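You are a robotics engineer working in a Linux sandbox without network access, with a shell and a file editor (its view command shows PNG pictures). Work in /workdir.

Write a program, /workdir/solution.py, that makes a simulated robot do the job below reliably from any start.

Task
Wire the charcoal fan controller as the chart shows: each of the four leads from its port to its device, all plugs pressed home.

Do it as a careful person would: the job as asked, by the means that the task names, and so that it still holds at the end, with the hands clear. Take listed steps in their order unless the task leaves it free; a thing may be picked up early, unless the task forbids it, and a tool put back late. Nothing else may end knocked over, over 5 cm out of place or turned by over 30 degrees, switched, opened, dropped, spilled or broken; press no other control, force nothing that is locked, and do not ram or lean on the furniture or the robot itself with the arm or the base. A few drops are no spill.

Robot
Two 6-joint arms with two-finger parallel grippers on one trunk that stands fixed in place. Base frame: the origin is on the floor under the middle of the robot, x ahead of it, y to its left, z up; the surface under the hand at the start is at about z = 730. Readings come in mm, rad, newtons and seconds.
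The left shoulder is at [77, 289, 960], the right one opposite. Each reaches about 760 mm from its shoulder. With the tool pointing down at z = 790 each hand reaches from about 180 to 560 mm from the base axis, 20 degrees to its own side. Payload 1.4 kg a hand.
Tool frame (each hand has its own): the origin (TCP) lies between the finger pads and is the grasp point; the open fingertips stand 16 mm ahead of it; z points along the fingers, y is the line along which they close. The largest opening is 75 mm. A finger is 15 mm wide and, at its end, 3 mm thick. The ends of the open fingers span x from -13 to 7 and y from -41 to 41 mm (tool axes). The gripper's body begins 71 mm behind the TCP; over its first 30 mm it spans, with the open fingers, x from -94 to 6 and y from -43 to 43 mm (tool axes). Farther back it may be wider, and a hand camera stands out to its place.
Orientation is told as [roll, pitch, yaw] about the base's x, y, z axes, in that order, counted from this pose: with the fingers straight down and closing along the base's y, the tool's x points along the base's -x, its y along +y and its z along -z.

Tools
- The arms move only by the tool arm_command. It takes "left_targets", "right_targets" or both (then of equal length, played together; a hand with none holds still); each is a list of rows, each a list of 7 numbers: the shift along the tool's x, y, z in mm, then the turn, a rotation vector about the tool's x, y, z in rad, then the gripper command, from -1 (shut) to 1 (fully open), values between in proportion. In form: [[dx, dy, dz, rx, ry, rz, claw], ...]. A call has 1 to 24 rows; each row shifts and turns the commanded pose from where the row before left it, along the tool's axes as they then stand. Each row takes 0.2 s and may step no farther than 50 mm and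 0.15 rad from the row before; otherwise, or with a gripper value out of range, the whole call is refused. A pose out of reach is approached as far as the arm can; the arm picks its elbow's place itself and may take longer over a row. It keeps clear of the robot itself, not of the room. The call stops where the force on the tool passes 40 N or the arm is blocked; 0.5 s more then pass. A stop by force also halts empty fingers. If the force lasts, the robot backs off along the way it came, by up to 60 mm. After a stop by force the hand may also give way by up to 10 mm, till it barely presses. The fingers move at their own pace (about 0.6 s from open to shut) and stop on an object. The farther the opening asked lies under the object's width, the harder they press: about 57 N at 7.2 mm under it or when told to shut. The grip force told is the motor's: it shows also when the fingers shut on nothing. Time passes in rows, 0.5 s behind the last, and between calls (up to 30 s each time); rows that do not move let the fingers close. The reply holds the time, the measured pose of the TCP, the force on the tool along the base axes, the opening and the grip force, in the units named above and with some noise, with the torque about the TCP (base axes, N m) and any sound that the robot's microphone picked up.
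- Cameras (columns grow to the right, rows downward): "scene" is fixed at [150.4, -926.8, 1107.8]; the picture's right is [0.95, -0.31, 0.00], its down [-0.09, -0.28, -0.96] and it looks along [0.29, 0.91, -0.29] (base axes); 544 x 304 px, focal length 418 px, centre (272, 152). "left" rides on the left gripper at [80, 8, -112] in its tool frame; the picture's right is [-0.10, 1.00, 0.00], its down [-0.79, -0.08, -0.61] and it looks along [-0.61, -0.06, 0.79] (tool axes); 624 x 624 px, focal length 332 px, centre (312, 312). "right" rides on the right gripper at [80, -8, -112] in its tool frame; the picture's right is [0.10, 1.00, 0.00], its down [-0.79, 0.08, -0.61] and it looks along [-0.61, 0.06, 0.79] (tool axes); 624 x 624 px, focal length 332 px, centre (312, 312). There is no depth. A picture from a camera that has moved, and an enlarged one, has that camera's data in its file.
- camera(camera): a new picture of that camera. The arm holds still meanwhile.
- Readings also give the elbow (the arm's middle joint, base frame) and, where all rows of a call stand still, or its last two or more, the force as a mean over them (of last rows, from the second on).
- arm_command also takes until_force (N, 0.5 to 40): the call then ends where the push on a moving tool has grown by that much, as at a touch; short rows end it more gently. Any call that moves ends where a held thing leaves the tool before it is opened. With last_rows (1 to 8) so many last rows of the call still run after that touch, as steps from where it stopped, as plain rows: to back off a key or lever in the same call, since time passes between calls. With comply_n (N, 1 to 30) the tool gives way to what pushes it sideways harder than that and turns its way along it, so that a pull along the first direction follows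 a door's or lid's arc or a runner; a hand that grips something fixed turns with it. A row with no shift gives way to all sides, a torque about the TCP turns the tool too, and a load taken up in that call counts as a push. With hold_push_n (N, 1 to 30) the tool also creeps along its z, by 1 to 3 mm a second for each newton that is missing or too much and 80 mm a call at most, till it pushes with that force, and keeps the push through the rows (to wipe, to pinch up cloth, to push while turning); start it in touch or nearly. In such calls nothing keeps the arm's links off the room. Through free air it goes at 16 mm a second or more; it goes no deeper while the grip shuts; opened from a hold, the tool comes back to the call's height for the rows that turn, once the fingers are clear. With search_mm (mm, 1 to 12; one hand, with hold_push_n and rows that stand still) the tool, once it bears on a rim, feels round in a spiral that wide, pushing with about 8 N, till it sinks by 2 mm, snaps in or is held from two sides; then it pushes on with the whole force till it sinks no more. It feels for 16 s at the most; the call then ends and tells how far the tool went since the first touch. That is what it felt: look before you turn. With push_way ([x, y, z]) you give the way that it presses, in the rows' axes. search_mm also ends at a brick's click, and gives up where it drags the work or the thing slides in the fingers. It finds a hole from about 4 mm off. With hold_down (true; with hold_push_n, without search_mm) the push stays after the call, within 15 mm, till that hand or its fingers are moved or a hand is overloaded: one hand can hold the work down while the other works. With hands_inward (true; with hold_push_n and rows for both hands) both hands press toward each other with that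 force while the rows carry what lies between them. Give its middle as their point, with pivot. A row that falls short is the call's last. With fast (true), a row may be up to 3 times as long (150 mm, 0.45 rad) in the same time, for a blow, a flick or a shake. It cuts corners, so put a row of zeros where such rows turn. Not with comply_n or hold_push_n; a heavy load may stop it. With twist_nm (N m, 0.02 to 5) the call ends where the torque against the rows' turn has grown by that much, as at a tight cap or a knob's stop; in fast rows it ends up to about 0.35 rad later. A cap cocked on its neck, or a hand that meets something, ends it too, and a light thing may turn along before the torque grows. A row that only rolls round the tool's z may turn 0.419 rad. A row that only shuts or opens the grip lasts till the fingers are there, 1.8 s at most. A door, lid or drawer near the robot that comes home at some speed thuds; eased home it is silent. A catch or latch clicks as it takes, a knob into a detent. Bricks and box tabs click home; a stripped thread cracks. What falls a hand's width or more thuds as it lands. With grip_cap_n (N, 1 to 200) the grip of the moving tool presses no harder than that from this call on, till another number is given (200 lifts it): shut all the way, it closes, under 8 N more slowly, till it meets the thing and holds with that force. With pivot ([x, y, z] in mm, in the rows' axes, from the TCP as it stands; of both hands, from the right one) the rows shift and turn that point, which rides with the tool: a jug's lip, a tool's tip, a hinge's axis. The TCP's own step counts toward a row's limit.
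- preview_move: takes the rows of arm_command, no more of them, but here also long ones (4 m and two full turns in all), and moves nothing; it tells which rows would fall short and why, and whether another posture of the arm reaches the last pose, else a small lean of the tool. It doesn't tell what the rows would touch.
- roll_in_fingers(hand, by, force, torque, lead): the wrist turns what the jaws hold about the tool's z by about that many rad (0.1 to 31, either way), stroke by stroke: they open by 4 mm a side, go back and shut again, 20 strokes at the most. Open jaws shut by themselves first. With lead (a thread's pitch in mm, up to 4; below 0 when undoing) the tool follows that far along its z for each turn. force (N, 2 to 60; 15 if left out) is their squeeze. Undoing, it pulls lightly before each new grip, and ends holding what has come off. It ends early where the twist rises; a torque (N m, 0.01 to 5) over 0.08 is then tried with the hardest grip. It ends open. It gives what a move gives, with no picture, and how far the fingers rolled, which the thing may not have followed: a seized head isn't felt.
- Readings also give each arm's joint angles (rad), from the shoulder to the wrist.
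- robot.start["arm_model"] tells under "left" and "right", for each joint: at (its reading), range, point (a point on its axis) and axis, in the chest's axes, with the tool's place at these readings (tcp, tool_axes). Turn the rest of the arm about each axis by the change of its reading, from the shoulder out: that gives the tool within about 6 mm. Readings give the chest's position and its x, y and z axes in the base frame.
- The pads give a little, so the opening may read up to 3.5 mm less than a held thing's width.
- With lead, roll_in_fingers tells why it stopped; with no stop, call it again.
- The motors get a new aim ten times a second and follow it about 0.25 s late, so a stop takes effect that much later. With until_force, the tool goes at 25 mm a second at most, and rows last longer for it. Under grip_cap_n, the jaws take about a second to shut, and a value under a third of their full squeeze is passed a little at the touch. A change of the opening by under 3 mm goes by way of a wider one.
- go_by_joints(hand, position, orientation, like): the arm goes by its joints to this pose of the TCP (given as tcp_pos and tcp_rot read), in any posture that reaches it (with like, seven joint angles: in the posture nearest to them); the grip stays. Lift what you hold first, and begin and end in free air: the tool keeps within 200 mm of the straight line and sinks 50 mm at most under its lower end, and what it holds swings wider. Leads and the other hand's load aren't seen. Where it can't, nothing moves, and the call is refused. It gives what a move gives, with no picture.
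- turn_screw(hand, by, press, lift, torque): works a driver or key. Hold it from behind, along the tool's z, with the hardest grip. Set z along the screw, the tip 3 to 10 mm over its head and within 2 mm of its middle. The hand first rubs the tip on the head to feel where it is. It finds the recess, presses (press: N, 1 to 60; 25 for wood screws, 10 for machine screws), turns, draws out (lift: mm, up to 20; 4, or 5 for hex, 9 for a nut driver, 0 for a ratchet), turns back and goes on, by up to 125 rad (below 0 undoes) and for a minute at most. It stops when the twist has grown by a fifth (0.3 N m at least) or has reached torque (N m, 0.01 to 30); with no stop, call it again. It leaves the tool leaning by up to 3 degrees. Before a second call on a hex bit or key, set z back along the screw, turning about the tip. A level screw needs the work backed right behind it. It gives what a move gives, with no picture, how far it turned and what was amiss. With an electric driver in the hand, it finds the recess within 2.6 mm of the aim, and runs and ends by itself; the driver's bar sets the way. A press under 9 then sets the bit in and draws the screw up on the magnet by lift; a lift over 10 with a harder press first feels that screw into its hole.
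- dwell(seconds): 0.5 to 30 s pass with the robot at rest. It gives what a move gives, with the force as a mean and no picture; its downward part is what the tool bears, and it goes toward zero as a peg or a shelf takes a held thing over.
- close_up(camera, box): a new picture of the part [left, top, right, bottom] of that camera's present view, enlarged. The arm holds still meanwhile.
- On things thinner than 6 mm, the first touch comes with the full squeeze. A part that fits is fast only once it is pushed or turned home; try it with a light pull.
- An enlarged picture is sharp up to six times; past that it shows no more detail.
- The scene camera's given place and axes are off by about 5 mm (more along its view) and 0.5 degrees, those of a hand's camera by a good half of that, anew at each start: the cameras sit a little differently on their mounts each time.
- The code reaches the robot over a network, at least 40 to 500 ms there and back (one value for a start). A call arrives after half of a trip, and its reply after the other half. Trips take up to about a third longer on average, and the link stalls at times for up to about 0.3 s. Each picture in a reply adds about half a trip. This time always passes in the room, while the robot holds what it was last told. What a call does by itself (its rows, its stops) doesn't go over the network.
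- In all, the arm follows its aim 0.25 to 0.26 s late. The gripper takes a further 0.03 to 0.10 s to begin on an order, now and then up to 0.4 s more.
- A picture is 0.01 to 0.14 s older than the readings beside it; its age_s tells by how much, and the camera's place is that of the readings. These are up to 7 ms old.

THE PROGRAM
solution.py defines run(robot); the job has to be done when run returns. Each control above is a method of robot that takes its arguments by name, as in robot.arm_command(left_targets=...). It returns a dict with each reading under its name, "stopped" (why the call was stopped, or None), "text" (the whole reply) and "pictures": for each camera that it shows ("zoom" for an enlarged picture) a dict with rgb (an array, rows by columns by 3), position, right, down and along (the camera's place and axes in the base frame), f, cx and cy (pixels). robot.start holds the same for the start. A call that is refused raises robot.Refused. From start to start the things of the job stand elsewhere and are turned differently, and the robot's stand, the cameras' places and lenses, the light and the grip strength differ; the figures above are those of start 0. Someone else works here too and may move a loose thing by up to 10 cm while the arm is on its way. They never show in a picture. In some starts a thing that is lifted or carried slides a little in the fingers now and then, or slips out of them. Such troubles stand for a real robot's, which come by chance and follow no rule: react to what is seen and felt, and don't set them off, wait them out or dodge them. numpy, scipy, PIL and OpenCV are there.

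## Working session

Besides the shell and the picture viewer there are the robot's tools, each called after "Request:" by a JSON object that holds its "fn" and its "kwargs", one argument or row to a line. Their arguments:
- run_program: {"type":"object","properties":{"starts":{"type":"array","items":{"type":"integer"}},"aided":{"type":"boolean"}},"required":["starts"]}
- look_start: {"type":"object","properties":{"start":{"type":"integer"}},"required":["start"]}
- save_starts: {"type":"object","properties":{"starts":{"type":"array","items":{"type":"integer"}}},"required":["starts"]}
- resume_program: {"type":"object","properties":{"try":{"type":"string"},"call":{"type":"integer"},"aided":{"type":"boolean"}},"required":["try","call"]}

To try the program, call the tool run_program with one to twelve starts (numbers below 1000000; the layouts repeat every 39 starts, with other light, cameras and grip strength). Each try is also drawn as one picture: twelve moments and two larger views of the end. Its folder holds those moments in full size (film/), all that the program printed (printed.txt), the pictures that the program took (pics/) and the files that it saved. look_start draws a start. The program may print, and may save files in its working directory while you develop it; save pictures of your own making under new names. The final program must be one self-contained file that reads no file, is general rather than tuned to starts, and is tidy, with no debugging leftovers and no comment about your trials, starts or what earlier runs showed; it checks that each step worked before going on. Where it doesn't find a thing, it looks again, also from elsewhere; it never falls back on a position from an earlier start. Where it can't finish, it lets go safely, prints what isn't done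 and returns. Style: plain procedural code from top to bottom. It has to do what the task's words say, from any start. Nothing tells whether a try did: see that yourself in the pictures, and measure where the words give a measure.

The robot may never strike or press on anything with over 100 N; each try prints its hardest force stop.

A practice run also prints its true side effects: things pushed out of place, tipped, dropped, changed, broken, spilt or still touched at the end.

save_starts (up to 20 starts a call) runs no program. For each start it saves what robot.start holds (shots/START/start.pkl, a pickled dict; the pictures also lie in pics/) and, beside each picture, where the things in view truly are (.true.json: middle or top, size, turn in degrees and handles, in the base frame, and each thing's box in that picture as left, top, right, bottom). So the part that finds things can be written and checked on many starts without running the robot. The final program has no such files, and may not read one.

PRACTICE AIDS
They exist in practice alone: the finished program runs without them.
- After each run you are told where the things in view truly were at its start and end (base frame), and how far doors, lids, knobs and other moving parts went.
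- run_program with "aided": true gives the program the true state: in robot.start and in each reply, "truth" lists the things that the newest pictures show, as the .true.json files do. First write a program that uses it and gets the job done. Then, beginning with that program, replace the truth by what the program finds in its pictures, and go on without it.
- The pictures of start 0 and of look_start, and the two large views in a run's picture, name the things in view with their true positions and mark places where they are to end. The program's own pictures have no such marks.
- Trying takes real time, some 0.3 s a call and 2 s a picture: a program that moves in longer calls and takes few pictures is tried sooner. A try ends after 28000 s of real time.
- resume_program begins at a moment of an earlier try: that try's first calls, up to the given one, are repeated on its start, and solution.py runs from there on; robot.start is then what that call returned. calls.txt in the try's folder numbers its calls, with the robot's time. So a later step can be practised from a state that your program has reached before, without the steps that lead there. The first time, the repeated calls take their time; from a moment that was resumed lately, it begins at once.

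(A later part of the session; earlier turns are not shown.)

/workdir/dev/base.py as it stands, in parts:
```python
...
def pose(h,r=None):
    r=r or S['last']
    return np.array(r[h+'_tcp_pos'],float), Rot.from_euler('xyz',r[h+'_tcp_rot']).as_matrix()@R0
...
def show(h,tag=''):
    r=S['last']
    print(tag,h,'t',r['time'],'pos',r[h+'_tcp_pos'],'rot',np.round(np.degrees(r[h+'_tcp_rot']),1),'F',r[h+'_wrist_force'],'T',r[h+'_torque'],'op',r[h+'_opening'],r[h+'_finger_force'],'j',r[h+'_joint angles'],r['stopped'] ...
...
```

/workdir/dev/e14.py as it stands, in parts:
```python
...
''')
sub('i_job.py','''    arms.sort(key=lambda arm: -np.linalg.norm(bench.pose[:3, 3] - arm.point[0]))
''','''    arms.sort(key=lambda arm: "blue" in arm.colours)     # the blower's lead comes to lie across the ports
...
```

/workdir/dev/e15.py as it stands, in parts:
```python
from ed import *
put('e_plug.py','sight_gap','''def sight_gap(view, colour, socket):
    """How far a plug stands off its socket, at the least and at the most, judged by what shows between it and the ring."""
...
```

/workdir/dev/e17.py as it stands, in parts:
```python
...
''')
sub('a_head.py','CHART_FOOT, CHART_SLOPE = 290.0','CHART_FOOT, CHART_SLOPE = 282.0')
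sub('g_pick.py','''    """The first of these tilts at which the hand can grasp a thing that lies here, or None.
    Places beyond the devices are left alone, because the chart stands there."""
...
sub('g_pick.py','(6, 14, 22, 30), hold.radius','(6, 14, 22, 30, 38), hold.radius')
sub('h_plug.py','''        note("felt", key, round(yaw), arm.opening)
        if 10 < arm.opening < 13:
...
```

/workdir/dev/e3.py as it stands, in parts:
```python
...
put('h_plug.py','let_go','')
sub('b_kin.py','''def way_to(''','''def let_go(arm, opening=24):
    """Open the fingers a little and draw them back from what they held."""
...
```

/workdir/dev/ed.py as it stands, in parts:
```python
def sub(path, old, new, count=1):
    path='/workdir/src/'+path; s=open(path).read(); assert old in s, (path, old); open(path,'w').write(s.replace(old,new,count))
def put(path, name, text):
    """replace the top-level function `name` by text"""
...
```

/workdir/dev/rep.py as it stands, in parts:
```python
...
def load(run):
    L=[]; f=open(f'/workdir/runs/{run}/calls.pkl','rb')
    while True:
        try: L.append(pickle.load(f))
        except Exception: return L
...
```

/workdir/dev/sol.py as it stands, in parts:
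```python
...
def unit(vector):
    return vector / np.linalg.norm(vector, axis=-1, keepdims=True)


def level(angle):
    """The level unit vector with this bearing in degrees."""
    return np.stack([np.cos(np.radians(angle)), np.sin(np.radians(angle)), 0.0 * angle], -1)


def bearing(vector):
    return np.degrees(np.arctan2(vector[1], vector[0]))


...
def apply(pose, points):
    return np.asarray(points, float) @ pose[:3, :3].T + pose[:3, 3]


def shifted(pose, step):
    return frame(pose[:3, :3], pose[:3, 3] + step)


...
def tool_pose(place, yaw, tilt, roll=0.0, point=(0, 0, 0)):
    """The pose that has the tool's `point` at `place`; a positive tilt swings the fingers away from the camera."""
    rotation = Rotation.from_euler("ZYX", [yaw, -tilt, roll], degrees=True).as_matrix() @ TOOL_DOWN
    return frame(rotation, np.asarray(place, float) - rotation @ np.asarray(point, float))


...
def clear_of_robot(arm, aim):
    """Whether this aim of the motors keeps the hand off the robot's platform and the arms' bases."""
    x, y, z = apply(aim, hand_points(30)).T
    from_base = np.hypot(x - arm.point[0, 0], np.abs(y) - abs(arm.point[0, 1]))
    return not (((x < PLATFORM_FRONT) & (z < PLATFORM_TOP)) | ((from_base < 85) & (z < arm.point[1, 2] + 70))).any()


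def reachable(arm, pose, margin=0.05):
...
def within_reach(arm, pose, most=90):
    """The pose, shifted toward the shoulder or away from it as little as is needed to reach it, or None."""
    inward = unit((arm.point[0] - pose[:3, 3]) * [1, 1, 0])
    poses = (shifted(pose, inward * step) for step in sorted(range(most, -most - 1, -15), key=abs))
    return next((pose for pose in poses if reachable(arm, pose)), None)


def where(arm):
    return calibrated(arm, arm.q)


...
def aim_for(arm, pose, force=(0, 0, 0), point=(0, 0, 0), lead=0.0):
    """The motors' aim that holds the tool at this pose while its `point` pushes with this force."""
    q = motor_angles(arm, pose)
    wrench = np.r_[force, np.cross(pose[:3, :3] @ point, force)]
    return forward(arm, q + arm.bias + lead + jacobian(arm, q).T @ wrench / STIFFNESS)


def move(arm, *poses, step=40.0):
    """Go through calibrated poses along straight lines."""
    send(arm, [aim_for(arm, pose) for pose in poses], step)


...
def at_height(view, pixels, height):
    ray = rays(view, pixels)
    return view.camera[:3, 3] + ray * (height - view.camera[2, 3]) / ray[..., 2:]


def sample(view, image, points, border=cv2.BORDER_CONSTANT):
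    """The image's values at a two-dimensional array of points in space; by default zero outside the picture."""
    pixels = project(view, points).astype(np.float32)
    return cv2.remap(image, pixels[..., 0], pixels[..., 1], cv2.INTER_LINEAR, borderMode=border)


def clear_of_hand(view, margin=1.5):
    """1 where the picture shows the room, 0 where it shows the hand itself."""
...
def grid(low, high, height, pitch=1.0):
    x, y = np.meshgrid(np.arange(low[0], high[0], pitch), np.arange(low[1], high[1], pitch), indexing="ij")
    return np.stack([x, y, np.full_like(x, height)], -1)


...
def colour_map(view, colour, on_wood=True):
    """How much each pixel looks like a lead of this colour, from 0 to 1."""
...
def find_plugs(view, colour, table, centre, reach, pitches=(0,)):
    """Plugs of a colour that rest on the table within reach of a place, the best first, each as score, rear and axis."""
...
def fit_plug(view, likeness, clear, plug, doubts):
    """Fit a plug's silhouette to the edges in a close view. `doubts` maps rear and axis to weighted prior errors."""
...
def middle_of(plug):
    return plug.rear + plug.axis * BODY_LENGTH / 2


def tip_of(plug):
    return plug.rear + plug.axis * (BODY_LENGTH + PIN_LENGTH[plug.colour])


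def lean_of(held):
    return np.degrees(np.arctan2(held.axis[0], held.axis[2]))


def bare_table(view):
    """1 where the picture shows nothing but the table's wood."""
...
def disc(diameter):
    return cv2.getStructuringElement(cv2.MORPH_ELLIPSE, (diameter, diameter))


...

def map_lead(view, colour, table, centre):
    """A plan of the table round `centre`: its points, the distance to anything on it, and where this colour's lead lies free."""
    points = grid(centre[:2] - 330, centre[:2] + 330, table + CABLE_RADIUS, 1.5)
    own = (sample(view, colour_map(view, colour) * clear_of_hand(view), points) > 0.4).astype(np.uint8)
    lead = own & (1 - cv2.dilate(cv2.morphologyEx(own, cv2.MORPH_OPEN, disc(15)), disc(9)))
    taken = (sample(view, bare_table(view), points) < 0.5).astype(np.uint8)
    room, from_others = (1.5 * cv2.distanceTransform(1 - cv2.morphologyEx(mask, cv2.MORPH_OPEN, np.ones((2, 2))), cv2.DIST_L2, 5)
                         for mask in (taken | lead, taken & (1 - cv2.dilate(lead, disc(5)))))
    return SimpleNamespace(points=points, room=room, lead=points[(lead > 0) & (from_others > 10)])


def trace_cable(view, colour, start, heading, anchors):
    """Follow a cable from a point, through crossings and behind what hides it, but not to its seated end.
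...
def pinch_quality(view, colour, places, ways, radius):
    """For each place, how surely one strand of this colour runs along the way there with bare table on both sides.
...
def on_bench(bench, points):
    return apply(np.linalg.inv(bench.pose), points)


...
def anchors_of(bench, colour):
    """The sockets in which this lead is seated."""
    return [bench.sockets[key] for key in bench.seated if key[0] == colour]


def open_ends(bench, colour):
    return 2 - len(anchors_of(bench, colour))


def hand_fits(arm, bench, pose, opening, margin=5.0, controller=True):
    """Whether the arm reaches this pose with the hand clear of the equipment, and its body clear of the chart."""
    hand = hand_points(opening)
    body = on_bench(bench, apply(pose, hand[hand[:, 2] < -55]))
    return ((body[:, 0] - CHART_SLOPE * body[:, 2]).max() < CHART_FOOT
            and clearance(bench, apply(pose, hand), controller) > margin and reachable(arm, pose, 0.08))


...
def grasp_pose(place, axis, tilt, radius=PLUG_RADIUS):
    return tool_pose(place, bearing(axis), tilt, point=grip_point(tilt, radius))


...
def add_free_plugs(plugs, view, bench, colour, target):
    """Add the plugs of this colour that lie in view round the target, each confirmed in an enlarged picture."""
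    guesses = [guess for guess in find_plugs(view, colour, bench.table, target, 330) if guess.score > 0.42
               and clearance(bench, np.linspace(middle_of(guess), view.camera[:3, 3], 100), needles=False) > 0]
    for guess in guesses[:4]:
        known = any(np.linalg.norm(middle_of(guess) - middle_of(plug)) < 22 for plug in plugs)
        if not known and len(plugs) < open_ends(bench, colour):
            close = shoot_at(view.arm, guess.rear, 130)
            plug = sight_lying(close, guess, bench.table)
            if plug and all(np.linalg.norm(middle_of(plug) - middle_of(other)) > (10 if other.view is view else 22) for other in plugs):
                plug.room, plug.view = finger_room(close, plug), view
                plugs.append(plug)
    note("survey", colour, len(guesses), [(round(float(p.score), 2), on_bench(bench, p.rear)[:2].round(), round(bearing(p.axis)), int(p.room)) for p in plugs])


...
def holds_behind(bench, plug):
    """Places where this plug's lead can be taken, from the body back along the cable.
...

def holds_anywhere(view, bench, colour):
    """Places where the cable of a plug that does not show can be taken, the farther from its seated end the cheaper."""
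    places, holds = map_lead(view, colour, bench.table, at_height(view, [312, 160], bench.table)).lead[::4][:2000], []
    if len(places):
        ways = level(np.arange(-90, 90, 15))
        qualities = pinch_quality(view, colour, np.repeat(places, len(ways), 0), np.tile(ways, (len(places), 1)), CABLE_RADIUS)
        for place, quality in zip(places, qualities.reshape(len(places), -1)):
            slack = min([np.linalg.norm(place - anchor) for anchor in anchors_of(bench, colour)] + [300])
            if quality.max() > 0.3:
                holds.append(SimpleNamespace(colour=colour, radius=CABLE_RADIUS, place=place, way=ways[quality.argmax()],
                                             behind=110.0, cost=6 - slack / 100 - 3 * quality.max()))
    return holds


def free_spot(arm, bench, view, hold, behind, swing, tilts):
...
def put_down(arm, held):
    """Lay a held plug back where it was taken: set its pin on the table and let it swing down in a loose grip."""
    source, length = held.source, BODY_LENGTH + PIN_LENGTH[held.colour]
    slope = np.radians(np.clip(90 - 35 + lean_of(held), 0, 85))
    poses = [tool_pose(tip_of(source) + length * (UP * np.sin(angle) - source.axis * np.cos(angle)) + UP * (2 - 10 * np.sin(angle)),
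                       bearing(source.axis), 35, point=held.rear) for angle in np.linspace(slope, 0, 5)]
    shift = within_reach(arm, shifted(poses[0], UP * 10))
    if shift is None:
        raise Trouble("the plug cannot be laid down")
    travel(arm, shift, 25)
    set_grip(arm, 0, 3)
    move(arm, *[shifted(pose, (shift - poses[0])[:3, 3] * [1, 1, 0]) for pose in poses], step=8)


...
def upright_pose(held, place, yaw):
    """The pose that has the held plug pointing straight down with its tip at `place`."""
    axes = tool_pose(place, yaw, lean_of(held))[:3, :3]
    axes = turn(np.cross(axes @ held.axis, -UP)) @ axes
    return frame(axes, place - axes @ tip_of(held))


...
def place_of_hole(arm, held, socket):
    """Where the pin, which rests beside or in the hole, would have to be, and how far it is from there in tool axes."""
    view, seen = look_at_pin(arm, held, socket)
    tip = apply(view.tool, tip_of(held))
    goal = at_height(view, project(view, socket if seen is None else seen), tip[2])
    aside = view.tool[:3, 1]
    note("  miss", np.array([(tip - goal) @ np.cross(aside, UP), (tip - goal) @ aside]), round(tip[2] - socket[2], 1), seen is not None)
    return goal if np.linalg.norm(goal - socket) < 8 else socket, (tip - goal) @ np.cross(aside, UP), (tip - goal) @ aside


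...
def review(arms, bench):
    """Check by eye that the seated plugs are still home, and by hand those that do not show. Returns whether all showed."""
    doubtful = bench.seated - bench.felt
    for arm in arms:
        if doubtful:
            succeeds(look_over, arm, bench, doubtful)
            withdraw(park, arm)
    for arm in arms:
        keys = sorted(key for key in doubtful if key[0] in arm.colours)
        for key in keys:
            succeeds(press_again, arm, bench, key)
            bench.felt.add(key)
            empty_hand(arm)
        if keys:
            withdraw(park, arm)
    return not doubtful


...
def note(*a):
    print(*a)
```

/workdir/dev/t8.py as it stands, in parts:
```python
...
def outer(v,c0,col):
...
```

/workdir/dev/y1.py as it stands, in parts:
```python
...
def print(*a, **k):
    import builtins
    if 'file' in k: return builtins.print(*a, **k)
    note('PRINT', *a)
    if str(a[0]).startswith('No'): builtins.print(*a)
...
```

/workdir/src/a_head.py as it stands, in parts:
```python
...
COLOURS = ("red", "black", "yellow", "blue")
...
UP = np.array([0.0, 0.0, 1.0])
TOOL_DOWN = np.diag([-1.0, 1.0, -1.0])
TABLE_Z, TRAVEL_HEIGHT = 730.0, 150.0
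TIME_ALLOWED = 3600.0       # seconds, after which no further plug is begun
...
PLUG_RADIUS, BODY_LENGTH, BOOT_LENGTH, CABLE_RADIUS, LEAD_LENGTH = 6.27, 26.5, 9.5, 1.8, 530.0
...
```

```bash
cd /workdir; cat dev/lint.py; cat src/*.py | grep -v '^ *note(' | awk 'length>120 {print length": "$0}' | cut -c1-150
```

```text
# undefined / unused names
import ast,builtins,sys,symtable
src=open('/workdir/dev/sol.py').read(); top=symtable.symtable(src,'s','exec'); G={s.get_name() for s in top.get_symbols() if s.is_assigned() or s.is_imported() or s.is_namespace()}; used=set()
def walk(t):
    for s in t.get_symbols():
        if s.is_referenced() and (s.is_global() or t is top):
            used.add(s.get_name())
            if s.get_name() not in G and not hasattr(builtins,s.get_name()): print('undefined',t.get_name(),s.get_name())

    for c in t.get_children(): walk(c)
walk(top); print('unused',G-used-{'run'}); print('long lines',sum(len(l)>125 and 'note(' not in l for l in src.split('\n')))
124:     ends = [within_reach(arm, shifted(end, UP * max(0, TABLE_Z + TRAVEL_HEIGHT - end[2, 3]))) for end in (where(arm), pose)]
123:         likeness = np.maximum(likeness, np.minimum.reduce([(0.82 - rgb[..., 0]) / 0.2, (0.115 - np.abs(red - blue)) / 0.06,
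121:     """Plugs of a colour that rest on the table within reach of a place, the best first, each as score, rear and axis."""
122:     plug = fit_plug(view, likeness, clear, SimpleNamespace(colour=held.colour, rear=rears[best], axis=axes[best]), doubts)
123:     """How far a plug stands off its socket, at the least and at the most, judged by what shows between it and the ring."""
124:     return seen * (np.linalg.norm(tint - np.median(tint[warm], 0), axis=-1) < 0.06) * (light > 0.4 * np.median(light[warm]))
129:     """A plan of the table round `centre`: its points, the distance to anything on it, and where this colour's lead lies free."""
129:     room, from_others = (1.5 * cv2.distanceTransform(1 - cv2.morphologyEx(mask, cv2.MORPH_OPEN, np.ones((2, 2))), cv2.DIST_L2, 5)
130:         on, left, right = sample(view, likeness, ends + np.multiply.outer([0, 7, -7], level(headings + 90)), cv2.BORDER_REPLICATE)
121:         along, aside = (steps.reshape(-1, 1) for steps in np.meshgrid(np.linspace(-8, 8, 7), np.outer([1, -1], offsets)))
121:         return sample(view, image, places[:, None] + ways[:, None] * along + np.cross(UP, ways)[:, None] * aside).mean(1)
136:             if plug and all(np.linalg.norm(middle_of(plug) - middle_of(other)) > (10 if other.view is view else 22) for other in plugs):
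128:     for ahead, aside, yaw in ((210, 300, 0), (330, 280, -20), (60, 280, 0), (190, 110, -45), (-30, 200, -60), (150, -150, -50)):
123:         parts.append((CABLE_RADIUS, path[2:-2], unit(path[:-4] - path[4:]), BOOT_LENGTH + 4 * np.arange(2, len(path) - 2)))
127:     return [SimpleNamespace(colour=colour, radius=radius, place=place, way=way, behind=behind, cost=behind / 120 - 3 * quality)
124:             for place, way, behind, quality in zip(places, ways, lengths, pinch_quality(view, colour, places, ways, radius))
127:         qualities = pinch_quality(view, colour, np.repeat(places, len(ways), 0), np.tile(ways, (len(places), 1)), CABLE_RADIUS)
121:                 holds.append(SimpleNamespace(colour=colour, radius=CABLE_RADIUS, place=place, way=ways[quality.argmax()],
123:         end = grasp_pose(spot - heading * behind + UP * (hold.radius - 2), -heading if swing else heading, 12, hold.radius)
121:     """Carry the pinched lead to this pose at a height, the last stretch backward so that the plug trails, and let go."""
124:     start = next((pose for pose in starts if hand_fits(arm, bench, pose, 4) and on_bench(bench, pose[:3, 3])[0] < 230), end)
132:     poses = [tool_pose(tip_of(source) + length * (UP * np.sin(angle) - source.axis * np.cos(angle)) + UP * (2 - 10 * np.sin(angle)),
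128:                 rear = wall - inward * max(2 + length * sin, PLUG_RADIUS + 22 * sin) + UP * (19 + length * (cos - 1) + 3 * part)
125:                 poses.append(tool_pose(rear, bearing(inward), lean + (lean_of(held) + first - lean) * part, point=held.rear))
124:             if all(hand_fits(arm, bench, pose, 12, controller=False) for pose in poses[::4] + [shifted(poses[0], UP * 50)]):
122:     away = (within_reach(arm, tool_pose(poses[-1][:3, 3] + UP * up - inward * back, bearing(inward) + swing * part, lean))
125:         sight = unit(tip_of(seen) - arm.mount[:3, 3])      # one picture tells the tip's direction well, but not its distance
122:     return goal if np.linalg.norm(goal - socket) < 8 else socket, (tip - goal) @ np.cross(aside, UP), (tip - goal) @ aside
124:     """Press the plug in, if it sinks below `top`, rocking it if it binds. Returns the pose at which it snapped, or None."""
125:         if reachable(arm, rocked) and clear_of_robot(arm, aim_for(arm, shifted(rocked, -UP * 6), -UP * force, tip_of(held))):
121:     """Draw the pin outward over the surface past the socket, to push aside a cable that lies on it or hangs above it."""
123:             move(arm, *[upright_pose(held, socket + UP * 10, heading) for heading in (yaw, tried[-1], tried[-1])], step=15)
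126:     held.source = SimpleNamespace(colour=colour, rear=apply(bench.pose, [110, arm.side * 280, PLUG_RADIUS]), axis=bench.ahead)
121:     """Connect what is still open of this arm's leads, one lead after the other, beginning a plug again after trouble."""
124:     """Check by eye that the seated plugs are still home, and by hand those that do not show. Returns whether all showed."""
122:         arm.colours = [colour for colour in COLOURS if on_bench(bench, bench.sockets[colour, "device"])[1] * arm.side > 0]
```

```bash
cd /workdir/dev; cat > e18.py <<'E'
from ed import *
sub('b_kin.py','''    ends = [within_reach(arm, shifted(end, UP * max(0, TABLE_Z + TRAVEL_HEIGHT - end[2, 3]))) for end in (where(arm), pose)]
''','''    ends = [within_reach(arm, shifted(end, UP * max(0, TRAVEL_Z - end[2, 3]))) for end in (where(arm), pose)]
''')
sub('a_head.py','TABLE_Z, TRAVEL_HEIGHT = 730.0, 150.0','TABLE_Z, TRAVEL_Z = 730.0, 880.0')
sub('e_plug.py','''        likeness = np.maximum(likeness, np.minimum.reduce([(0.82 - rgb[..., 0]) / 0.2, (0.115 - np.abs(red - blue)) / 0.06,
                                                           (green - 0.29) / 0.03]))
''','''        grey = [(0.82 - rgb[..., 0]) / 0.2, (0.115 - np.abs(red - blue)) / 0.06, (green - 0.29) / 0.03]
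        likeness = np.maximum(likeness, np.minimum.reduce(grey))
''')
sub('e_plug.py','"""Plugs of a colour that rest on the table within reach of a place, the best first, each as score, rear and axis."""','"""Plugs of a colour that rest on the table within reach of a place, the best first."""')
sub('e_plug.py','''    plug = fit_plug(view, likeness, clear, SimpleNamespace(colour=held.colour, rear=rears[best], axis=axes[best]), doubts)
''','''    guess = SimpleNamespace(colour=held.colour, rear=rears[best], axis=axes[best])
    plug = fit_plug(view, likeness, clear, guess, doubts)
''')
sub('e_plug.py','"""How far a plug stands off its socket, at the least and at the most, judged by what shows between it and the ring."""','"""How far a plug stands off its socket, at least and at most, judged by what shows between it and the ring."""')
sub('e_plug.py','''    return seen * (np.linalg.norm(tint - np.median(tint[warm], 0), axis=-1) < 0.06) * (light > 0.4 * np.median(light[warm]))
''','''    wooden = np.linalg.norm(tint - np.median(tint[warm], 0), axis=-1) < 0.06
    return seen * wooden * (light > 0.4 * np.median(light[warm]))
''')
put('e_plug.py','map_lead','''def map_lead(view, colour, table, centre):
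    """A plan of the table round `centre`: its points, the room at each, and where this colour's lead lies free."""
    def distance_from(mask):
        return 1.5 * cv2.distanceTransform(1 - cv2.morphologyEx(mask, cv2.MORPH_OPEN, np.ones((2, 2))), cv2.DIST_L2, 5)

    points = grid(centre[:2] - 330, centre[:2] + 330, table + CABLE_RADIUS, 1.5)
    own = (sample(view, colour_map(view, colour) * clear_of_hand(view), points) > 0.4).astype(np.uint8)
    lead = own & (1 - cv2.dilate(cv2.morphologyEx(own, cv2.MORPH_OPEN, disc(15)), disc(9)))
    taken = (sample(view, bare_table(view), points) < 0.5).astype(np.uint8)
    free = distance_from(taken & (1 - cv2.dilate(lead, disc(5)))) > 10
    return SimpleNamespace(points=points, room=distance_from(taken | lead), lead=points[(lead > 0) & free])
''')
sub('e_plug.py','''        on, left, right = sample(view, likeness, ends + np.multiply.outer([0, 7, -7], level(headings + 90)), cv2.BORDER_REPLICATE)
''','''        across = np.multiply.outer([0, 7, -7], level(headings + 90))
        on, left, right = sample(view, likeness, ends + across, cv2.BORDER_REPLICATE)
''')
sub('e_plug.py','''        along, aside = (steps.reshape(-1, 1) for steps in np.meshgrid(np.linspace(-8, 8, 7), np.outer([1, -1], offsets)))
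        return sample(view, image, places[:, None] + ways[:, None] * along + np.cross(UP, ways)[:, None] * aside).mean(1)
''','''        along, aside = np.reshape(np.meshgrid(np.linspace(-8, 8, 7), np.outer([1, -1], offsets)), (2, -1, 1))
        points = places[:, None] + ways[:, None] * along + np.cross(UP, ways)[:, None] * aside
        return sample(view, image, points).mean(1)
''')
sub('e_plug.py','''def tip_of(plug):''','''def apart(plug, other):
    return np.linalg.norm(middle_of(plug) - middle_of(other))


def tip_of(plug):''')
sub('g_pick.py','''        known = any(np.linalg.norm(middle_of(guess) - middle_of(plug)) < 22 for plug in plugs)
        if not known and len(plugs) < open_ends(bench, colour):
''','''        if len(plugs) < open_ends(bench, colour) and all(apart(guess, plug) > 22 for plug in plugs):
''')
sub('g_pick.py','''all(np.linalg.norm(middle_of(plug) - middle_of(other)) > (10 if''','''all(apart(plug, other) > (10 if''')
sub('g_pick.py','''(60, 280, 0), (190, 110, -45), (-30''','''(60, 280, 0),
                              (190, 110, -45), (-30''')
sub('g_pick.py','''        parts.append((CABLE_RADIUS, path[2:-2], unit(path[:-4] - path[4:]), BOOT_LENGTH + 4 * np.arange(2, len(path) - 2)))
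    return [SimpleNamespace(colour=colour, radius=radius, place=place, way=way, behind=behind, cost=behind / 120 - 3 * quality)
            for radius, places, ways, lengths in parts
            for place, way, behind, quality in zip(places, ways, lengths, pinch_quality(view, colour, places, ways, radius))
            if quality > 0.08]
''','''        lengths = BOOT_LENGTH + 4 * np.arange(2, len(path) - 2)
        parts.append((CABLE_RADIUS, path[2:-2], unit(path[:-4] - path[4:]), lengths))
    holds = []
    for radius, places, ways, lengths in parts:
        qualities = pinch_quality(view, colour, places, ways, radius)
        holds += [SimpleNamespace(colour=colour, radius=radius, place=place, way=way, behind=behind,
                                  cost=behind / 120 - 3 * quality)
                  for place, way, behind, quality in zip(places, ways, lengths, qualities) if quality > 0.08]
    return holds
''')
put('g_pick.py','holds_anywhere','''def holds_anywhere(view, bench, colour):
    """Places where the cable of a hidden plug can be taken, the farther from its seated end the cheaper."""
    places = map_lead(view, colour, bench.table, at_height(view, [312, 160], bench.table)).lead[::4][:2000]
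    if not len(places):
        return []
    ways, holds = level(np.arange(-90, 90, 15)), []
    pairs = np.repeat(places, len(ways), 0), np.tile(ways, (len(places), 1))
    for place, quality in zip(places, pinch_quality(view, colour, *pairs, CABLE_RADIUS).reshape(len(places), -1)):
        slack = min([np.linalg.norm(place - anchor) for anchor in anchors_of(bench, colour)] + [300])
        if quality.max() > 0.3:
            holds.append(SimpleNamespace(colour=colour, radius=CABLE_RADIUS, place=place, way=ways[quality.argmax()],
                                         behind=110.0, cost=6 - slack / 100 - 3 * quality.max()))
    return holds
''')
sub('g_pick.py','''        end = grasp_pose(spot - heading * behind + UP * (hold.radius - 2), -heading if swing else heading, 12, hold.radius)
''','''        place = spot - heading * behind + UP * (hold.radius - 2)
        end = grasp_pose(place, -heading if swing else heading, 12, hold.radius)
''')
sub('g_pick.py','"""Carry the pinched lead to this pose at a height, the last stretch backward so that the plug trails, and let go."""','"""Carry the pinched lead to this pose, the last stretch backward so that the plug trails, and let go."""')
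sub('g_pick.py','''    start = next((pose for pose in starts if hand_fits(arm, bench, pose, 4) and on_bench(bench, pose[:3, 3])[0] < 230), end)
''','''    starts = [pose for pose in starts if on_bench(bench, pose[:3, 3])[0] < 230]
    start = next((pose for pose in starts if hand_fits(arm, bench, pose, 4)), end)
''')
sub('g_pick.py','''    slope = np.radians(np.clip(90 - 35 + lean_of(held), 0, 85))
    poses = [tool_pose(tip_of(source) + length * (UP * np.sin(angle) - source.axis * np.cos(angle)) + UP * (2 - 10 * np.sin(angle)),
                       bearing(source.axis), 35, point=held.rear) for angle in np.linspace(slope, 0, 5)]
''','''    slopes = np.radians(np.linspace(np.clip(90 - 35 + lean_of(held), 0, 85), 0, 5))[:, None]
    rears = tip_of(source) + UP * (2 + (length - 10) * np.sin(slopes)) - source.axis * length * np.cos(slopes)
    poses = [tool_pose(rear, bearing(source.axis), 35, point=held.rear) for rear in rears]
''')
sub('h_plug.py','''                rear = wall - inward * max(2 + length * sin, PLUG_RADIUS + 22 * sin) + UP * (19 + length * (cos - 1) + 3 * part)
                poses.append(tool_pose(rear, bearing(inward), lean + (lean_of(held) + first - lean) * part, point=held.rear))
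            if all(hand_fits(arm, bench, pose, 12, controller=False) for pose in poses[::4] + [shifted(poses[0], UP * 50)]):
''','''                back, up = max(2 + length * sin, PLUG_RADIUS + 22 * sin), 19 + length * (cos - 1) + 3 * part
                tilt = lean + (lean_of(held) + first - lean) * part
                poses.append(tool_pose(wall - inward * back + UP * up, bearing(inward), tilt, point=held.rear))
            checked = poses[::4] + [shifted(poses[0], UP * 50)]
            if all(hand_fits(arm, bench, pose, 12, controller=False) for pose in checked):
''')
sub('h_plug.py','''    away = (within_reach(arm, tool_pose(poses[-1][:3, 3] + UP * up - inward * back, bearing(inward) + swing * part, lean))
''','''    place = poses[-1][:3, 3]
    away = (within_reach(arm, tool_pose(place + UP * up - inward * back, bearing(inward) + swing * part, lean))
''')
sub('h_plug.py',"# one picture tells the tip's direction well, but not its distance","# one picture tells the tip's distance only roughly")
sub('h_plug.py','''    aside = view.tool[:3, 1]
    note("  miss", np.array([(tip - goal) @ np.cross(aside, UP), (tip - goal) @ aside]), round(tip[2] - socket[2], 1), seen is not None)
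    return goal if np.linalg.norm(goal - socket) < 8 else socket, (tip - goal) @ np.cross(aside, UP), (tip - goal) @ aside
''','''    ahead, aside = (tip - goal) @ np.cross(view.tool[:3, 1], UP), (tip - goal) @ view.tool[:3, 1]
    note("  miss", np.array([ahead, aside]), round(tip[2] - socket[2], 1), seen is not None)
    return goal if np.linalg.norm(goal - socket) < 8 else socket, ahead, aside
''')
sub('h_plug.py','"""Press the plug in, if it sinks below `top`, rocking it if it binds. Returns the pose at which it snapped, or None."""','''"""Press the plug in, if it sinks below `top`, rocking it if it binds.
    Returns the pose at which it snapped, or None."""''')
sub('h_plug.py','''        if reachable(arm, rocked) and clear_of_robot(arm, aim_for(arm, shifted(rocked, -UP * 6), -UP * force, tip_of(held))):
''','''        sunk = shifted(rocked, -UP * 6)
        if reachable(arm, rocked) and clear_of_robot(arm, aim_for(arm, sunk, -UP * force, tip_of(held))):
''')
sub('h_plug.py','"""Draw the pin outward over the surface past the socket, to push aside a cable that lies on it or hangs above it."""','"""Draw the pin outward over the surface past the socket, to push aside a cable that lies or hangs there."""')
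sub('h_plug.py','''            move(arm, *[upright_pose(held, socket + UP * 10, heading) for heading in (yaw, tried[-1], tried[-1])], step=15)
''','''            before, after = (upright_pose(held, socket + UP * 10, heading) for heading in (yaw, tried[-1]))
            move(arm, before, after, after, step=15)
''')
sub('h_plug.py','''    held.source = SimpleNamespace(colour=colour, rear=apply(bench.pose, [110, arm.side * 280, PLUG_RADIUS]), axis=bench.ahead)
''','''    aside = apply(bench.pose, [110, arm.side * 280, PLUG_RADIUS])
    held.source = SimpleNamespace(colour=colour, rear=aside, axis=bench.ahead)
''')
sub('i_job.py','"""Connect what is still open of this arm\'s leads, one lead after the other, beginning a plug again after trouble."""','"""Connect what is still open of this arm\'s leads, one after the other, beginning a plug again after trouble."""')
sub('i_job.py','"""Check by eye that the seated plugs are still home, and by hand those that do not show. Returns whether all showed."""','''"""Check by eye that the seated plugs are still home, and by hand those that do not show.
    Returns whether all showed."""''')
sub('i_job.py','''    for arm in arms:
        arm.colours = [colour for colour in COLOURS if on_bench(bench, bench.sockets[colour, "device"])[1] * arm.side > 0]
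''','''    sides = {colour: np.sign(on_bench(bench, bench.sockets[colour, "device"])[1]) for colour in COLOURS}
    for arm in arms:
        arm.colours = [colour for colour in COLOURS if sides[colour] == arm.side]
''')
E
python e18.py; cd ..; ./build.sh y1; cat src/*.py | grep -v '^ *note(' | awk 'length>120 {print length": "$0}' | cut -c1-150; cd dev; python lint.py; cat > t52.py <<'E'
from rep import *
import sol
sol.note=lambda *a: None
arms,bench,cal,views=pickle.load(open('/workdir/runs/027_start22/views.pkl','rb'))
v=[v for v in views if v.i==310][0]; v.rgb=v.rgb.astype(np.float32)
bench.seated={('blue','device')}
print(len(holds_anywhere(v,bench,'blue')),len(holds_anywhere(v,bench,'black')))
P=find_plugs(v,'black',bench.table,apply(bench.pose,[210,300,0]),330); p=P[0]; p.view=v
print(len(holds_behind(bench,p)), apart(P[0],P[1]))
E
python t52.py
```

```text
unused set()
long lines 0
18 160
58 47.10095540432279
```

```bash
cd /workdir/dev; cp -r ../src src_028; rm -rf ../runs/02[0-3]_*; df -h /workdir | tail -1
```

```text
/dev/vda        252G   26G   56G  33% /
```

Request:
{"fn": "run_program", "kwargs": {
  "starts": [22,39,42,44,45,46,48,51,53,56,62,74],
  "aided": true
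}}

```text
start 22: the program ran to its end; ended at 645 s after 442 calls; force stops 0; side effects: none; picture: runs/028_start22/film.png
truly, at the start (base frame, mm): red lead middle [395.0, -434.0, 732.0]; red plug middle [543.0, -403.0, 736.0], turned -87.0 degrees; red plug middle [545.0, -451.0, 736.0], turned -87.0 degrees; black lead middle [418.0, 279.0, 732.0]; black plug middle [522.0, 385.0, 736.0], turned -54.0 degrees; black plug middle [550.0, 346.0, 736.0], turned -54.0 degrees; yellow lead middle [389.0, -254.0, 732.0]; yellow plug middle [538.0, -237.0, 736.0], turned -93.0 degrees; yellow plug middle [536.0, -285.0, 736.0], turned -93.0 degrees; blue lead middle [473.0, 175.0, 750.0]; blue plug middle [598.0, 243.0, 736.0], turned -76.0 degrees; blue plug middle [610.0, 196.0, 736.0], turned -76.0 degrees
truly, at the end (base frame, mm): red lead middle [299.0, -87.0, 788.0]; red plug middle [430.0, -100.0, 771.0], turned -74.0 degrees; black lead middle [305.0, 112.0, 789.0]; black plug middle [285.0, -10.0, 779.0], turned -30.0 degrees; black plug middle [430.0, 140.0, 783.0], turned -76.0 degrees; yellow lead middle [305.0, -172.0, 781.0]; yellow plug middle [430.0, -190.0, 771.0], turned -75.0 degrees; blue lead middle [323.0, 20.0, 793.0]; blue plug middle [285.0, -90.0, 779.0], turned -151.0 degrees; blue plug middle [430.0, 25.0, 779.0], turned -106.0 degrees; caddy knob middle [282.0, 665.0, 758.0], turned -90.0 degrees; table caddy middle [392.0, 705.0, 761.0], turned -90.0 degrees

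start 39: the program ran to its end; ended at 773 s after 499 calls; force stops 0; side effects: none; picture: runs/028_start39/film.png
truly, at the start (base frame, mm): red lead middle [381.0, -383.0, 732.0]; red plug middle [531.0, -392.0, 736.0], turned -103.0 degrees; red plug middle [520.0, -439.0, 736.0], turned -103.0 degrees; black lead middle [347.0, 397.0, 732.0]; black plug middle [498.0, 410.0, 736.0], turned -117.0 degrees; black plug middle [476.0, 367.0, 736.0], turned -117.0 degrees; yellow lead middle [408.0, -264.0, 732.0]; yellow plug middle [532.0, -176.0, 736.0], turned -82.0 degrees; yellow plug middle [538.0, -224.0, 736.0], turned -82.0 degrees; blue lead middle [380.0, 288.0, 732.0]; blue plug middle [524.0, 323.0, 736.0], turned -86.0 degrees; blue plug middle [527.0, 275.0, 736.0], turned -86.0 degrees; wiring chart middle [702.0, -148.0, 863.0], turned -92.0 degrees
truly, at the end (base frame, mm): red lead middle [301.0, -92.0, 783.0]; red plug middle [430.0, -100.0, 771.0], turned -104.0 degrees; red plug middle [285.0, 30.0, 777.0], turned -59.0 degrees; black lead middle [302.0, 109.0, 796.0]; black plug middle [285.0, -11.0, 779.0], turned -166.0 degrees; black plug middle [430.0, 140.0, 783.0], turned -106.0 degrees; yellow lead middle [318.0, -160.0, 778.0]; yellow plug middle [285.0, -50.0, 777.0], turned -28.0 degrees; yellow plug middle [430.0, -190.0, 771.0], turned -74.0 degrees; blue lead middle [299.0, 23.0, 799.0]; blue plug middle [285.0, -90.0, 779.0], turned -165.0 degrees; blue plug middle [430.0, 25.0, 779.0], turned -106.0 degrees; table caddy middle [392.0, 705.0, 761.0], turned -90.0 degrees

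start 42: the program ran to its end; ended at 636 s after 517 calls; force stops 0; side effects: none; picture: runs/028_start42/film.png
truly, at the start (base frame, mm): red lead middle [524.0, -360.0, 734.0]; red plug middle [663.0, -307.0, 736.0], turned -79.0 degrees; red plug middle [672.0, -354.0, 736.0], turned -79.0 degrees; black lead middle [472.0, 407.0, 733.0]; black plug middle [618.0, 432.0, 736.0], turned -123.0 degrees; black plug middle [592.0, 392.0, 736.0], turned -123.0 degrees; yellow lead middle [331.0, -408.0, 732.0]; yellow plug middle [466.0, -344.0, 736.0], turned -74.0 degrees; yellow plug middle [480.0, -390.0, 736.0], turned -74.0 degrees; blue lead middle [347.0, 321.0, 732.0]; blue plug middle [485.0, 375.0, 736.0], turned -78.0 degrees; blue plug middle [495.0, 328.0, 736.0], turned -78.0 degrees
truly, at the end (base frame, mm): red lead middle [331.0, -22.0, 782.0]; red plug middle [480.0, -50.0, 772.0], turned -104.0 degrees; red plug middle [335.0, 80.0, 777.0], turned -129.0 degrees; black lead middle [356.0, 129.0, 795.0]; black plug middle [335.0, 40.0, 779.0], turned 179.0 degrees; black plug middle [480.0, 190.0, 783.0], turned -106.0 degrees; yellow lead middle [335.0, -56.0, 788.0]; yellow plug middle [480.0, -140.0, 771.0], turned -104.0 degrees; yellow plug middle [335.0, 0.0, 777.0], turned -129.0 degrees; blue lead middle [360.0, 76.0, 788.0]; blue plug middle [335.0, -40.0, 779.0], turned -165.0 degrees; blue plug middle [480.0, 75.0, 779.0], turned -106.0 degrees

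start 44: the program ran to its end; ended at 810 s after 539 calls; force stops 0; side effects: none; picture: runs/028_start44/film.png
truly, at the start (base frame, mm): red lead middle [448.0, -273.0, 734.0]; red plug middle [595.0, -325.0, 736.0], turned -117.0 degrees; red plug middle [559.0, -361.0, 736.0], turned -106.0 degrees; black lead middle [578.0, 425.0, 732.0]; black plug middle [716.0, 370.0, 736.0], turned -121.0 degrees; black plug middle [691.0, 329.0, 736.0], turned -121.0 degrees; yellow lead middle [397.0, -249.0, 733.0]; yellow plug middle [537.0, -227.0, 736.0], turned -105.0 degrees; yellow plug middle [550.0, -276.0, 736.0], turned -92.0 degrees; blue lead middle [423.0, 330.0, 732.0]; blue plug middle [568.0, 304.0, 736.0], turned -109.0 degrees; caddy knob middle [332.0, 715.0, 758.0], turned -90.0 degrees; table caddy middle [442.0, 755.0, 761.0], turned -90.0 degrees
truly, at the end (base frame, mm): red lead middle [344.0, -30.0, 800.0]; red plug middle [480.0, -50.0, 771.0], turned -75.0 degrees; red plug middle [335.0, 80.0, 777.0], turned -59.0 degrees; black lead middle [358.0, 154.0, 792.0]; black plug middle [335.0, 40.0, 779.0], turned 165.0 degrees; black plug middle [481.0, 190.0, 784.0], turned -106.0 degrees; yellow lead middle [348.0, -118.0, 779.0]; yellow plug middle [480.0, -140.0, 771.0], turned -74.0 degrees; yellow plug middle [335.0, 0.0, 777.0], turned -44.0 degrees; blue lead middle [341.0, 70.0, 802.0]; blue plug middle [335.0, -40.0, 779.0], turned -136.0 degrees; blue plug middle [480.0, 75.0, 780.0], turned -130.0 degrees

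start 45: the program ran to its end; ended at 810 s after 561 calls; force stops 0; side effects: none; picture: runs/028_start45/film.png
truly, at the start (base frame, mm): red lead middle [488.0, -363.0, 733.0]; red plug middle [633.0, -393.0, 736.0], turned -93.0 degrees; black lead middle [528.0, 290.0, 732.0]; black plug middle [666.0, 236.0, 736.0], turned -121.0 degrees; black plug middle [641.0, 195.0, 736.0], turned -121.0 degrees; yellow lead middle [343.0, -382.0, 732.0]; yellow plug middle [488.0, -345.0, 736.0], turned -85.0 degrees; yellow plug middle [492.0, -392.0, 736.0], turned -85.0 degrees; blue lead middle [335.0, 241.0, 732.0]; blue plug middle [481.0, 264.0, 736.0], turned -90.0 degrees; blue plug middle [481.0, 216.0, 736.0], turned -90.0 degrees; caddy knob middle [282.0, 665.0, 758.0], turned -90.0 degrees; table caddy middle [392.0, 705.0, 761.0], turned -90.0 degrees; wiring chart middle [691.0, -73.0, 863.0], turned -91.0 degrees
truly, at the end (base frame, mm): red lead middle [314.0, -81.0, 787.0]; red plug middle [285.0, 30.0, 777.0], turned 136.0 degrees; red plug middle [430.0, -100.0, 771.0], turned -100.0 degrees; black lead middle [307.0, 110.0, 791.0]; black plug middle [285.0, -10.0, 779.0], turned -151.0 degrees; black plug middle [430.0, 140.0, 783.0], turned -76.0 degrees; yellow lead middle [300.0, -168.0, 781.0]; yellow plug middle [430.0, -190.0, 771.0], turned -74.0 degrees; yellow plug middle [285.0, -50.0, 777.0], turned -30.0 degrees; blue lead middle [302.0, 24.0, 795.0]; blue plug middle [285.0, -90.0, 779.0], turned -166.0 degrees; blue plug middle [430.0, 25.0, 779.0], turned -106.0 degrees; table caddy middle [392.0, 705.0, 761.0], turned -90.0 degrees

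start 46: the program ran to its end; ended at 1502 s after 1107 calls; force stops 0; side effects: none; picture: runs/028_start46/film.png
truly, at the start (base frame, mm): red lead middle [585.0, -246.0, 732.0]; red plug middle [729.0, -290.0, 736.0], turned -98.0 degrees; black lead middle [541.0, 407.0, 732.0]; black plug middle [686.0, 375.0, 736.0], turned -112.0 degrees; black plug middle [668.0, 330.0, 736.0], turned -112.0 degrees; yellow lead middle [451.0, -220.0, 733.0]; yellow plug middle [579.0, -137.0, 736.0], turned -82.0 degrees; yellow plug middle [585.0, -185.0, 736.0], turned -82.0 degrees; blue lead middle [330.0, 313.0, 732.0]; blue plug middle [466.0, 371.0, 736.0], turned -76.0 degrees; blue plug middle [477.0, 324.0, 736.0], turned -76.0 degrees
truly, at the end (base frame, mm): red lead middle [387.0, -156.0, 753.0]; red plug middle [507.0, -233.0, 736.0], turned 58.0 degrees; red plug middle [480.0, -50.0, 771.0], turned 77.0 degrees; black lead middle [360.0, 162.0, 791.0]; black plug middle [480.0, 190.0, 783.0], turned 104.0 degrees; black plug middle [335.0, 40.0, 779.0], turned 149.0 degrees; yellow lead middle [357.0, -90.0, 774.0]; yellow plug middle [335.0, 0.0, 777.0], turned -129.0 degrees; yellow plug middle [480.0, -140.0, 771.0], turned -106.0 degrees; blue lead middle [344.0, 61.0, 796.0]; blue plug middle [335.0, -40.0, 779.0], turned -136.0 degrees; blue plug middle [480.0, 75.0, 779.0], turned -106.0 degrees; wiring chart middle [750.0, 46.0, 863.0], turned -90.0 degrees
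CAP [('red', 'port')]

start 48: the program ran to its end; ended at 782 s after 517 calls; force stops 0; side effects: none; picture: runs/028_start48/film.png
truly, at the start (base frame, mm): red lead middle [545.0, -298.0, 732.0]; red plug middle [683.0, -238.0, 736.0], turned -76.0 degrees; red plug middle [695.0, -285.0, 736.0], turned -76.0 degrees; black lead middle [407.0, 463.0, 732.0]; black plug middle [559.0, 468.0, 736.0], turned -117.0 degrees; black plug middle [537.0, 425.0, 736.0], turned -117.0 degrees; yellow lead middle [403.0, -201.0, 733.0]; yellow plug middle [557.0, -193.0, 736.0], turned -119.0 degrees; yellow plug middle [534.0, -235.0, 736.0], turned -119.0 degrees; blue lead middle [375.0, 265.0, 732.0]; blue plug middle [515.0, 315.0, 736.0], turned -80.0 degrees; blue plug middle [523.0, 267.0, 736.0], turned -80.0 degrees
truly, at the end (base frame, mm): red lead middle [350.0, -43.0, 786.0]; red plug middle [335.0, 80.0, 777.0], turned 106.0 degrees; red plug middle [480.0, -50.0, 771.0], turned 75.0 degrees; black lead middle [348.0, 156.0, 795.0]; black plug middle [335.0, 40.0, 779.0], turned -151.0 degrees; black plug middle [480.0, 190.0, 783.0], turned -106.0 degrees; yellow lead middle [350.0, -108.0, 770.0]; yellow plug middle [480.0, -140.0, 771.0], turned -105.0 degrees; yellow plug middle [335.0, 0.0, 777.0], turned -164.0 degrees; blue lead middle [347.0, 73.0, 797.0]; blue plug middle [335.0, -40.0, 779.0], turned -136.0 degrees; blue plug middle [480.0, 75.0, 779.0], turned -106.0 degrees

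start 51: the program ran to its end; ended at 760 s after 528 calls; force stops 0; side effects: none; picture: runs/028_start51/film.png
truly, at the start (base frame, mm): red lead middle [537.0, -315.0, 734.0]; red plug middle [677.0, -366.0, 736.0], turned -120.0 degrees; red plug middle [653.0, -407.0, 736.0], turned -120.0 degrees; black lead middle [636.0, 279.0, 732.0]; black plug middle [769.0, 290.0, 736.0], turned -72.0 degrees; yellow lead middle [434.0, -393.0, 732.0]; yellow plug middle [547.0, -294.0, 736.0], turned -58.0 degrees; yellow plug middle [572.0, -335.0, 736.0], turned -58.0 degrees; blue lead middle [442.0, 223.0, 732.0]; caddy knob middle [382.0, 665.0, 758.0], turned -90.0 degrees; table caddy middle [492.0, 705.0, 761.0], turned -90.0 degrees
truly, at the end (base frame, mm): red lead middle [395.0, -88.0, 800.0]; red plug middle [530.0, -100.0, 771.0], turned -74.0 degrees; red plug middle [385.0, 30.0, 777.0], turned -134.0 degrees; black lead middle [391.0, 96.0, 792.0]; black plug middle [384.0, -10.0, 779.0], turned -76.0 degrees; black plug middle [530.0, 140.0, 783.0], turned -105.0 degrees; yellow lead middle [390.0, -157.0, 782.0]; yellow plug middle [530.0, -190.0, 771.0], turned -75.0 degrees; yellow plug middle [385.0, -50.0, 777.0], turned -104.0 degrees; blue lead middle [391.0, 16.0, 796.0]; blue plug middle [385.0, -90.0, 779.0], turned -76.0 degrees; blue plug middle [530.0, 25.0, 779.0], turned -106.0 degrees; table caddy middle [492.0, 705.0, 761.0], turned -90.0 degrees

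start 53: the program ran to its end; ended at 741 s after 570 calls; force stops 0; side effects: none; picture: runs/028_start53/film.png
truly, at the start (base frame, mm): red lead middle [343.0, -357.0, 732.0]; red plug middle [488.0, -319.0, 736.0], turned -85.0 degrees; red plug middle [493.0, -367.0, 736.0], turned -85.0 degrees; black lead middle [309.0, 361.0, 733.0]; black plug middle [423.0, 455.0, 736.0], turned -61.0 degrees; black plug middle [441.0, 424.0, 736.0], turned -53.0 degrees; yellow lead middle [462.0, -177.0, 732.0]; yellow plug middle [574.0, -101.0, 736.0], turned -125.0 degrees; yellow plug middle [547.0, -140.0, 736.0], turned -125.0 degrees; blue lead middle [330.0, 303.0, 734.0]; blue plug middle [473.0, 335.0, 736.0], turned -65.0 degrees; blue plug middle [471.0, 273.0, 736.0], turned -91.0 degrees; wiring chart middle [719.0, 52.0, 863.0], turned -88.0 degrees
truly, at the end (base frame, mm): red lead middle [302.0, -43.0, 781.0]; red plug middle [430.0, -50.0, 771.0], turned -74.0 degrees; red plug middle [285.0, 80.0, 777.0], turned -29.0 degrees; black lead middle [301.0, 160.0, 793.0]; black plug middle [285.0, 40.0, 780.0], turned -150.0 degrees; black plug middle [429.0, 190.0, 783.0], turned -136.0 degrees; yellow lead middle [398.0, -111.0, 780.0]; yellow plug middle [430.0, -140.0, 771.0], turned -81.0 degrees; yellow plug middle [285.0, 0.0, 777.0], turned -29.0 degrees; blue lead middle [299.0, 75.0, 793.0]; blue plug middle [285.0, -39.0, 779.0], turned -150.0 degrees; blue plug middle [430.0, 75.0, 779.0], turned -106.0 degrees; table caddy middle [392.0, 755.0, 761.0], turned -90.0 degrees

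start 56: the program ran to its end; ended at 755 s after 546 calls; force stops 0; side effects: none; picture: runs/028_start56/film.png
truly, at the start (base frame, mm): red lead middle [598.0, -439.0, 732.0]; red plug middle [718.0, -349.0, 736.0], turned -62.0 degrees; red plug middle [741.0, -391.0, 736.0], turned -62.0 degrees; black lead middle [438.0, 235.0, 732.0]; black plug middle [553.0, 328.0, 736.0], turned -60.0 degrees; black plug middle [577.0, 286.0, 736.0], turned -60.0 degrees; yellow lead middle [494.0, -314.0, 732.0]; yellow plug middle [619.0, -230.0, 736.0], turned -65.0 degrees; yellow plug middle [639.0, -273.0, 736.0], turned -65.0 degrees; blue lead middle [508.0, 292.0, 736.0]; blue plug middle [652.0, 278.0, 736.0], turned -104.0 degrees; blue plug middle [640.0, 231.0, 736.0], turned -104.0 degrees; caddy knob middle [382.0, 665.0, 758.0], turned -90.0 degrees; table caddy middle [492.0, 705.0, 761.0], turned -90.0 degrees
truly, at the end (base frame, mm): red lead middle [389.0, -77.0, 796.0]; red plug middle [530.0, -100.0, 771.0], turned -74.0 degrees; red plug middle [385.0, 30.0, 777.0], turned -127.0 degrees; black lead middle [391.0, 76.0, 798.0]; black plug middle [385.0, -10.0, 779.0], turned -76.0 degrees; black plug middle [530.0, 140.0, 783.0], turned -76.0 degrees; yellow lead middle [389.0, -153.0, 787.0]; yellow plug middle [530.0, -190.0, 771.0], turned -105.0 degrees; yellow plug middle [385.0, -50.0, 777.0], turned -74.0 degrees; blue lead middle [396.0, 17.0, 808.0]; blue plug middle [386.0, -90.0, 780.0], turned -22.0 degrees; blue plug middle [530.0, 25.0, 779.0], turned -77.0 degrees; table caddy middle [492.0, 705.0, 761.0], turned -90.0 degrees

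start 62: the program ran to its end; ended at 652 s after 469 calls; force stops 0; side effects: none; picture: runs/028_start62/film.png
truly, at the start (base frame, mm): red lead middle [406.0, -292.0, 732.0]; red plug middle [554.0, -269.0, 736.0], turned -91.0 degrees; red plug middle [554.0, -318.0, 736.0], turned -91.0 degrees; black lead middle [481.0, 482.0, 732.0]; black plug middle [627.0, 457.0, 736.0], turned -109.0 degrees; black plug middle [612.0, 411.0, 736.0], turned -109.0 degrees; yellow lead middle [347.0, -121.0, 732.0]; yellow plug middle [491.0, -165.0, 736.0], turned -116.0 degrees; yellow plug middle [470.0, -208.0, 736.0], turned -116.0 degrees; blue lead middle [346.0, 353.0, 732.0]; blue plug middle [494.0, 354.0, 736.0], turned -99.0 degrees; blue plug middle [487.0, 306.0, 736.0], turned -99.0 degrees; wiring chart middle [753.0, 122.0, 863.0], turned -84.0 degrees
truly, at the end (base frame, mm): red lead middle [345.0, 12.0, 797.0]; red plug middle [480.0, 0.0, 771.0], turned -74.0 degrees; red plug middle [335.0, 130.0, 777.0], turned -44.0 degrees; black lead middle [351.0, 211.0, 788.0]; black plug middle [334.0, 90.0, 780.0], turned -30.0 degrees; black plug middle [480.0, 240.0, 783.0], turned -106.0 degrees; yellow lead middle [348.0, -65.0, 783.0]; yellow plug middle [480.0, -90.0, 771.0], turned -104.0 degrees; yellow plug middle [335.0, 50.0, 777.0], turned -58.0 degrees; blue lead middle [333.0, 114.0, 789.0]; blue plug middle [480.0, 125.0, 779.0], turned -106.0 degrees; blue plug middle [335.0, 9.0, 780.0], turned 14.0 degrees

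start 74: the program ran to its end; ended at 824 s after 615 calls; force stops 0; side effects: none; picture: runs/028_start74/film.png
truly, at the start (base frame, mm): red lead middle [434.0, -351.0, 733.0]; red plug middle [575.0, -298.0, 736.0], turned -78.0 degrees; red plug middle [585.0, -346.0, 736.0], turned -78.0 degrees; black lead middle [599.0, 396.0, 733.0]; black plug middle [709.0, 476.0, 736.0], turned -65.0 degrees; black plug middle [730.0, 432.0, 736.0], turned -65.0 degrees; yellow lead middle [507.0, -299.0, 732.0]; yellow plug middle [644.0, -239.0, 736.0], turned -76.0 degrees; yellow plug middle [656.0, -286.0, 736.0], turned -76.0 degrees; blue lead middle [449.0, 395.0, 732.0]; blue plug middle [595.0, 372.0, 736.0], turned -108.0 degrees; blue plug middle [580.0, 327.0, 736.0], turned -108.0 degrees; caddy knob middle [432.0, 765.0, 758.0], turned -90.0 degrees
truly, at the end (base frame, mm): red lead middle [446.0, 20.0, 795.0]; red plug middle [580.0, 0.0, 771.0], turned -104.0 degrees; red plug middle [435.0, 130.0, 777.0], turned -104.0 degrees; black lead middle [438.0, 163.0, 793.0]; black plug middle [580.0, 240.0, 783.0], turned 74.0 degrees; black plug middle [435.0, 90.0, 779.0], turned 104.0 degrees; yellow lead middle [437.0, -38.0, 784.0]; yellow plug middle [580.0, -90.0, 771.0], turned -106.0 degrees; yellow plug middle [435.0, 50.0, 777.0], turned -106.0 degrees; blue lead middle [442.0, 116.0, 799.0]; blue plug middle [435.0, 10.0, 779.0], turned -76.0 degrees; blue plug middle [580.0, 125.0, 779.0], turned -106.0 degrees
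```

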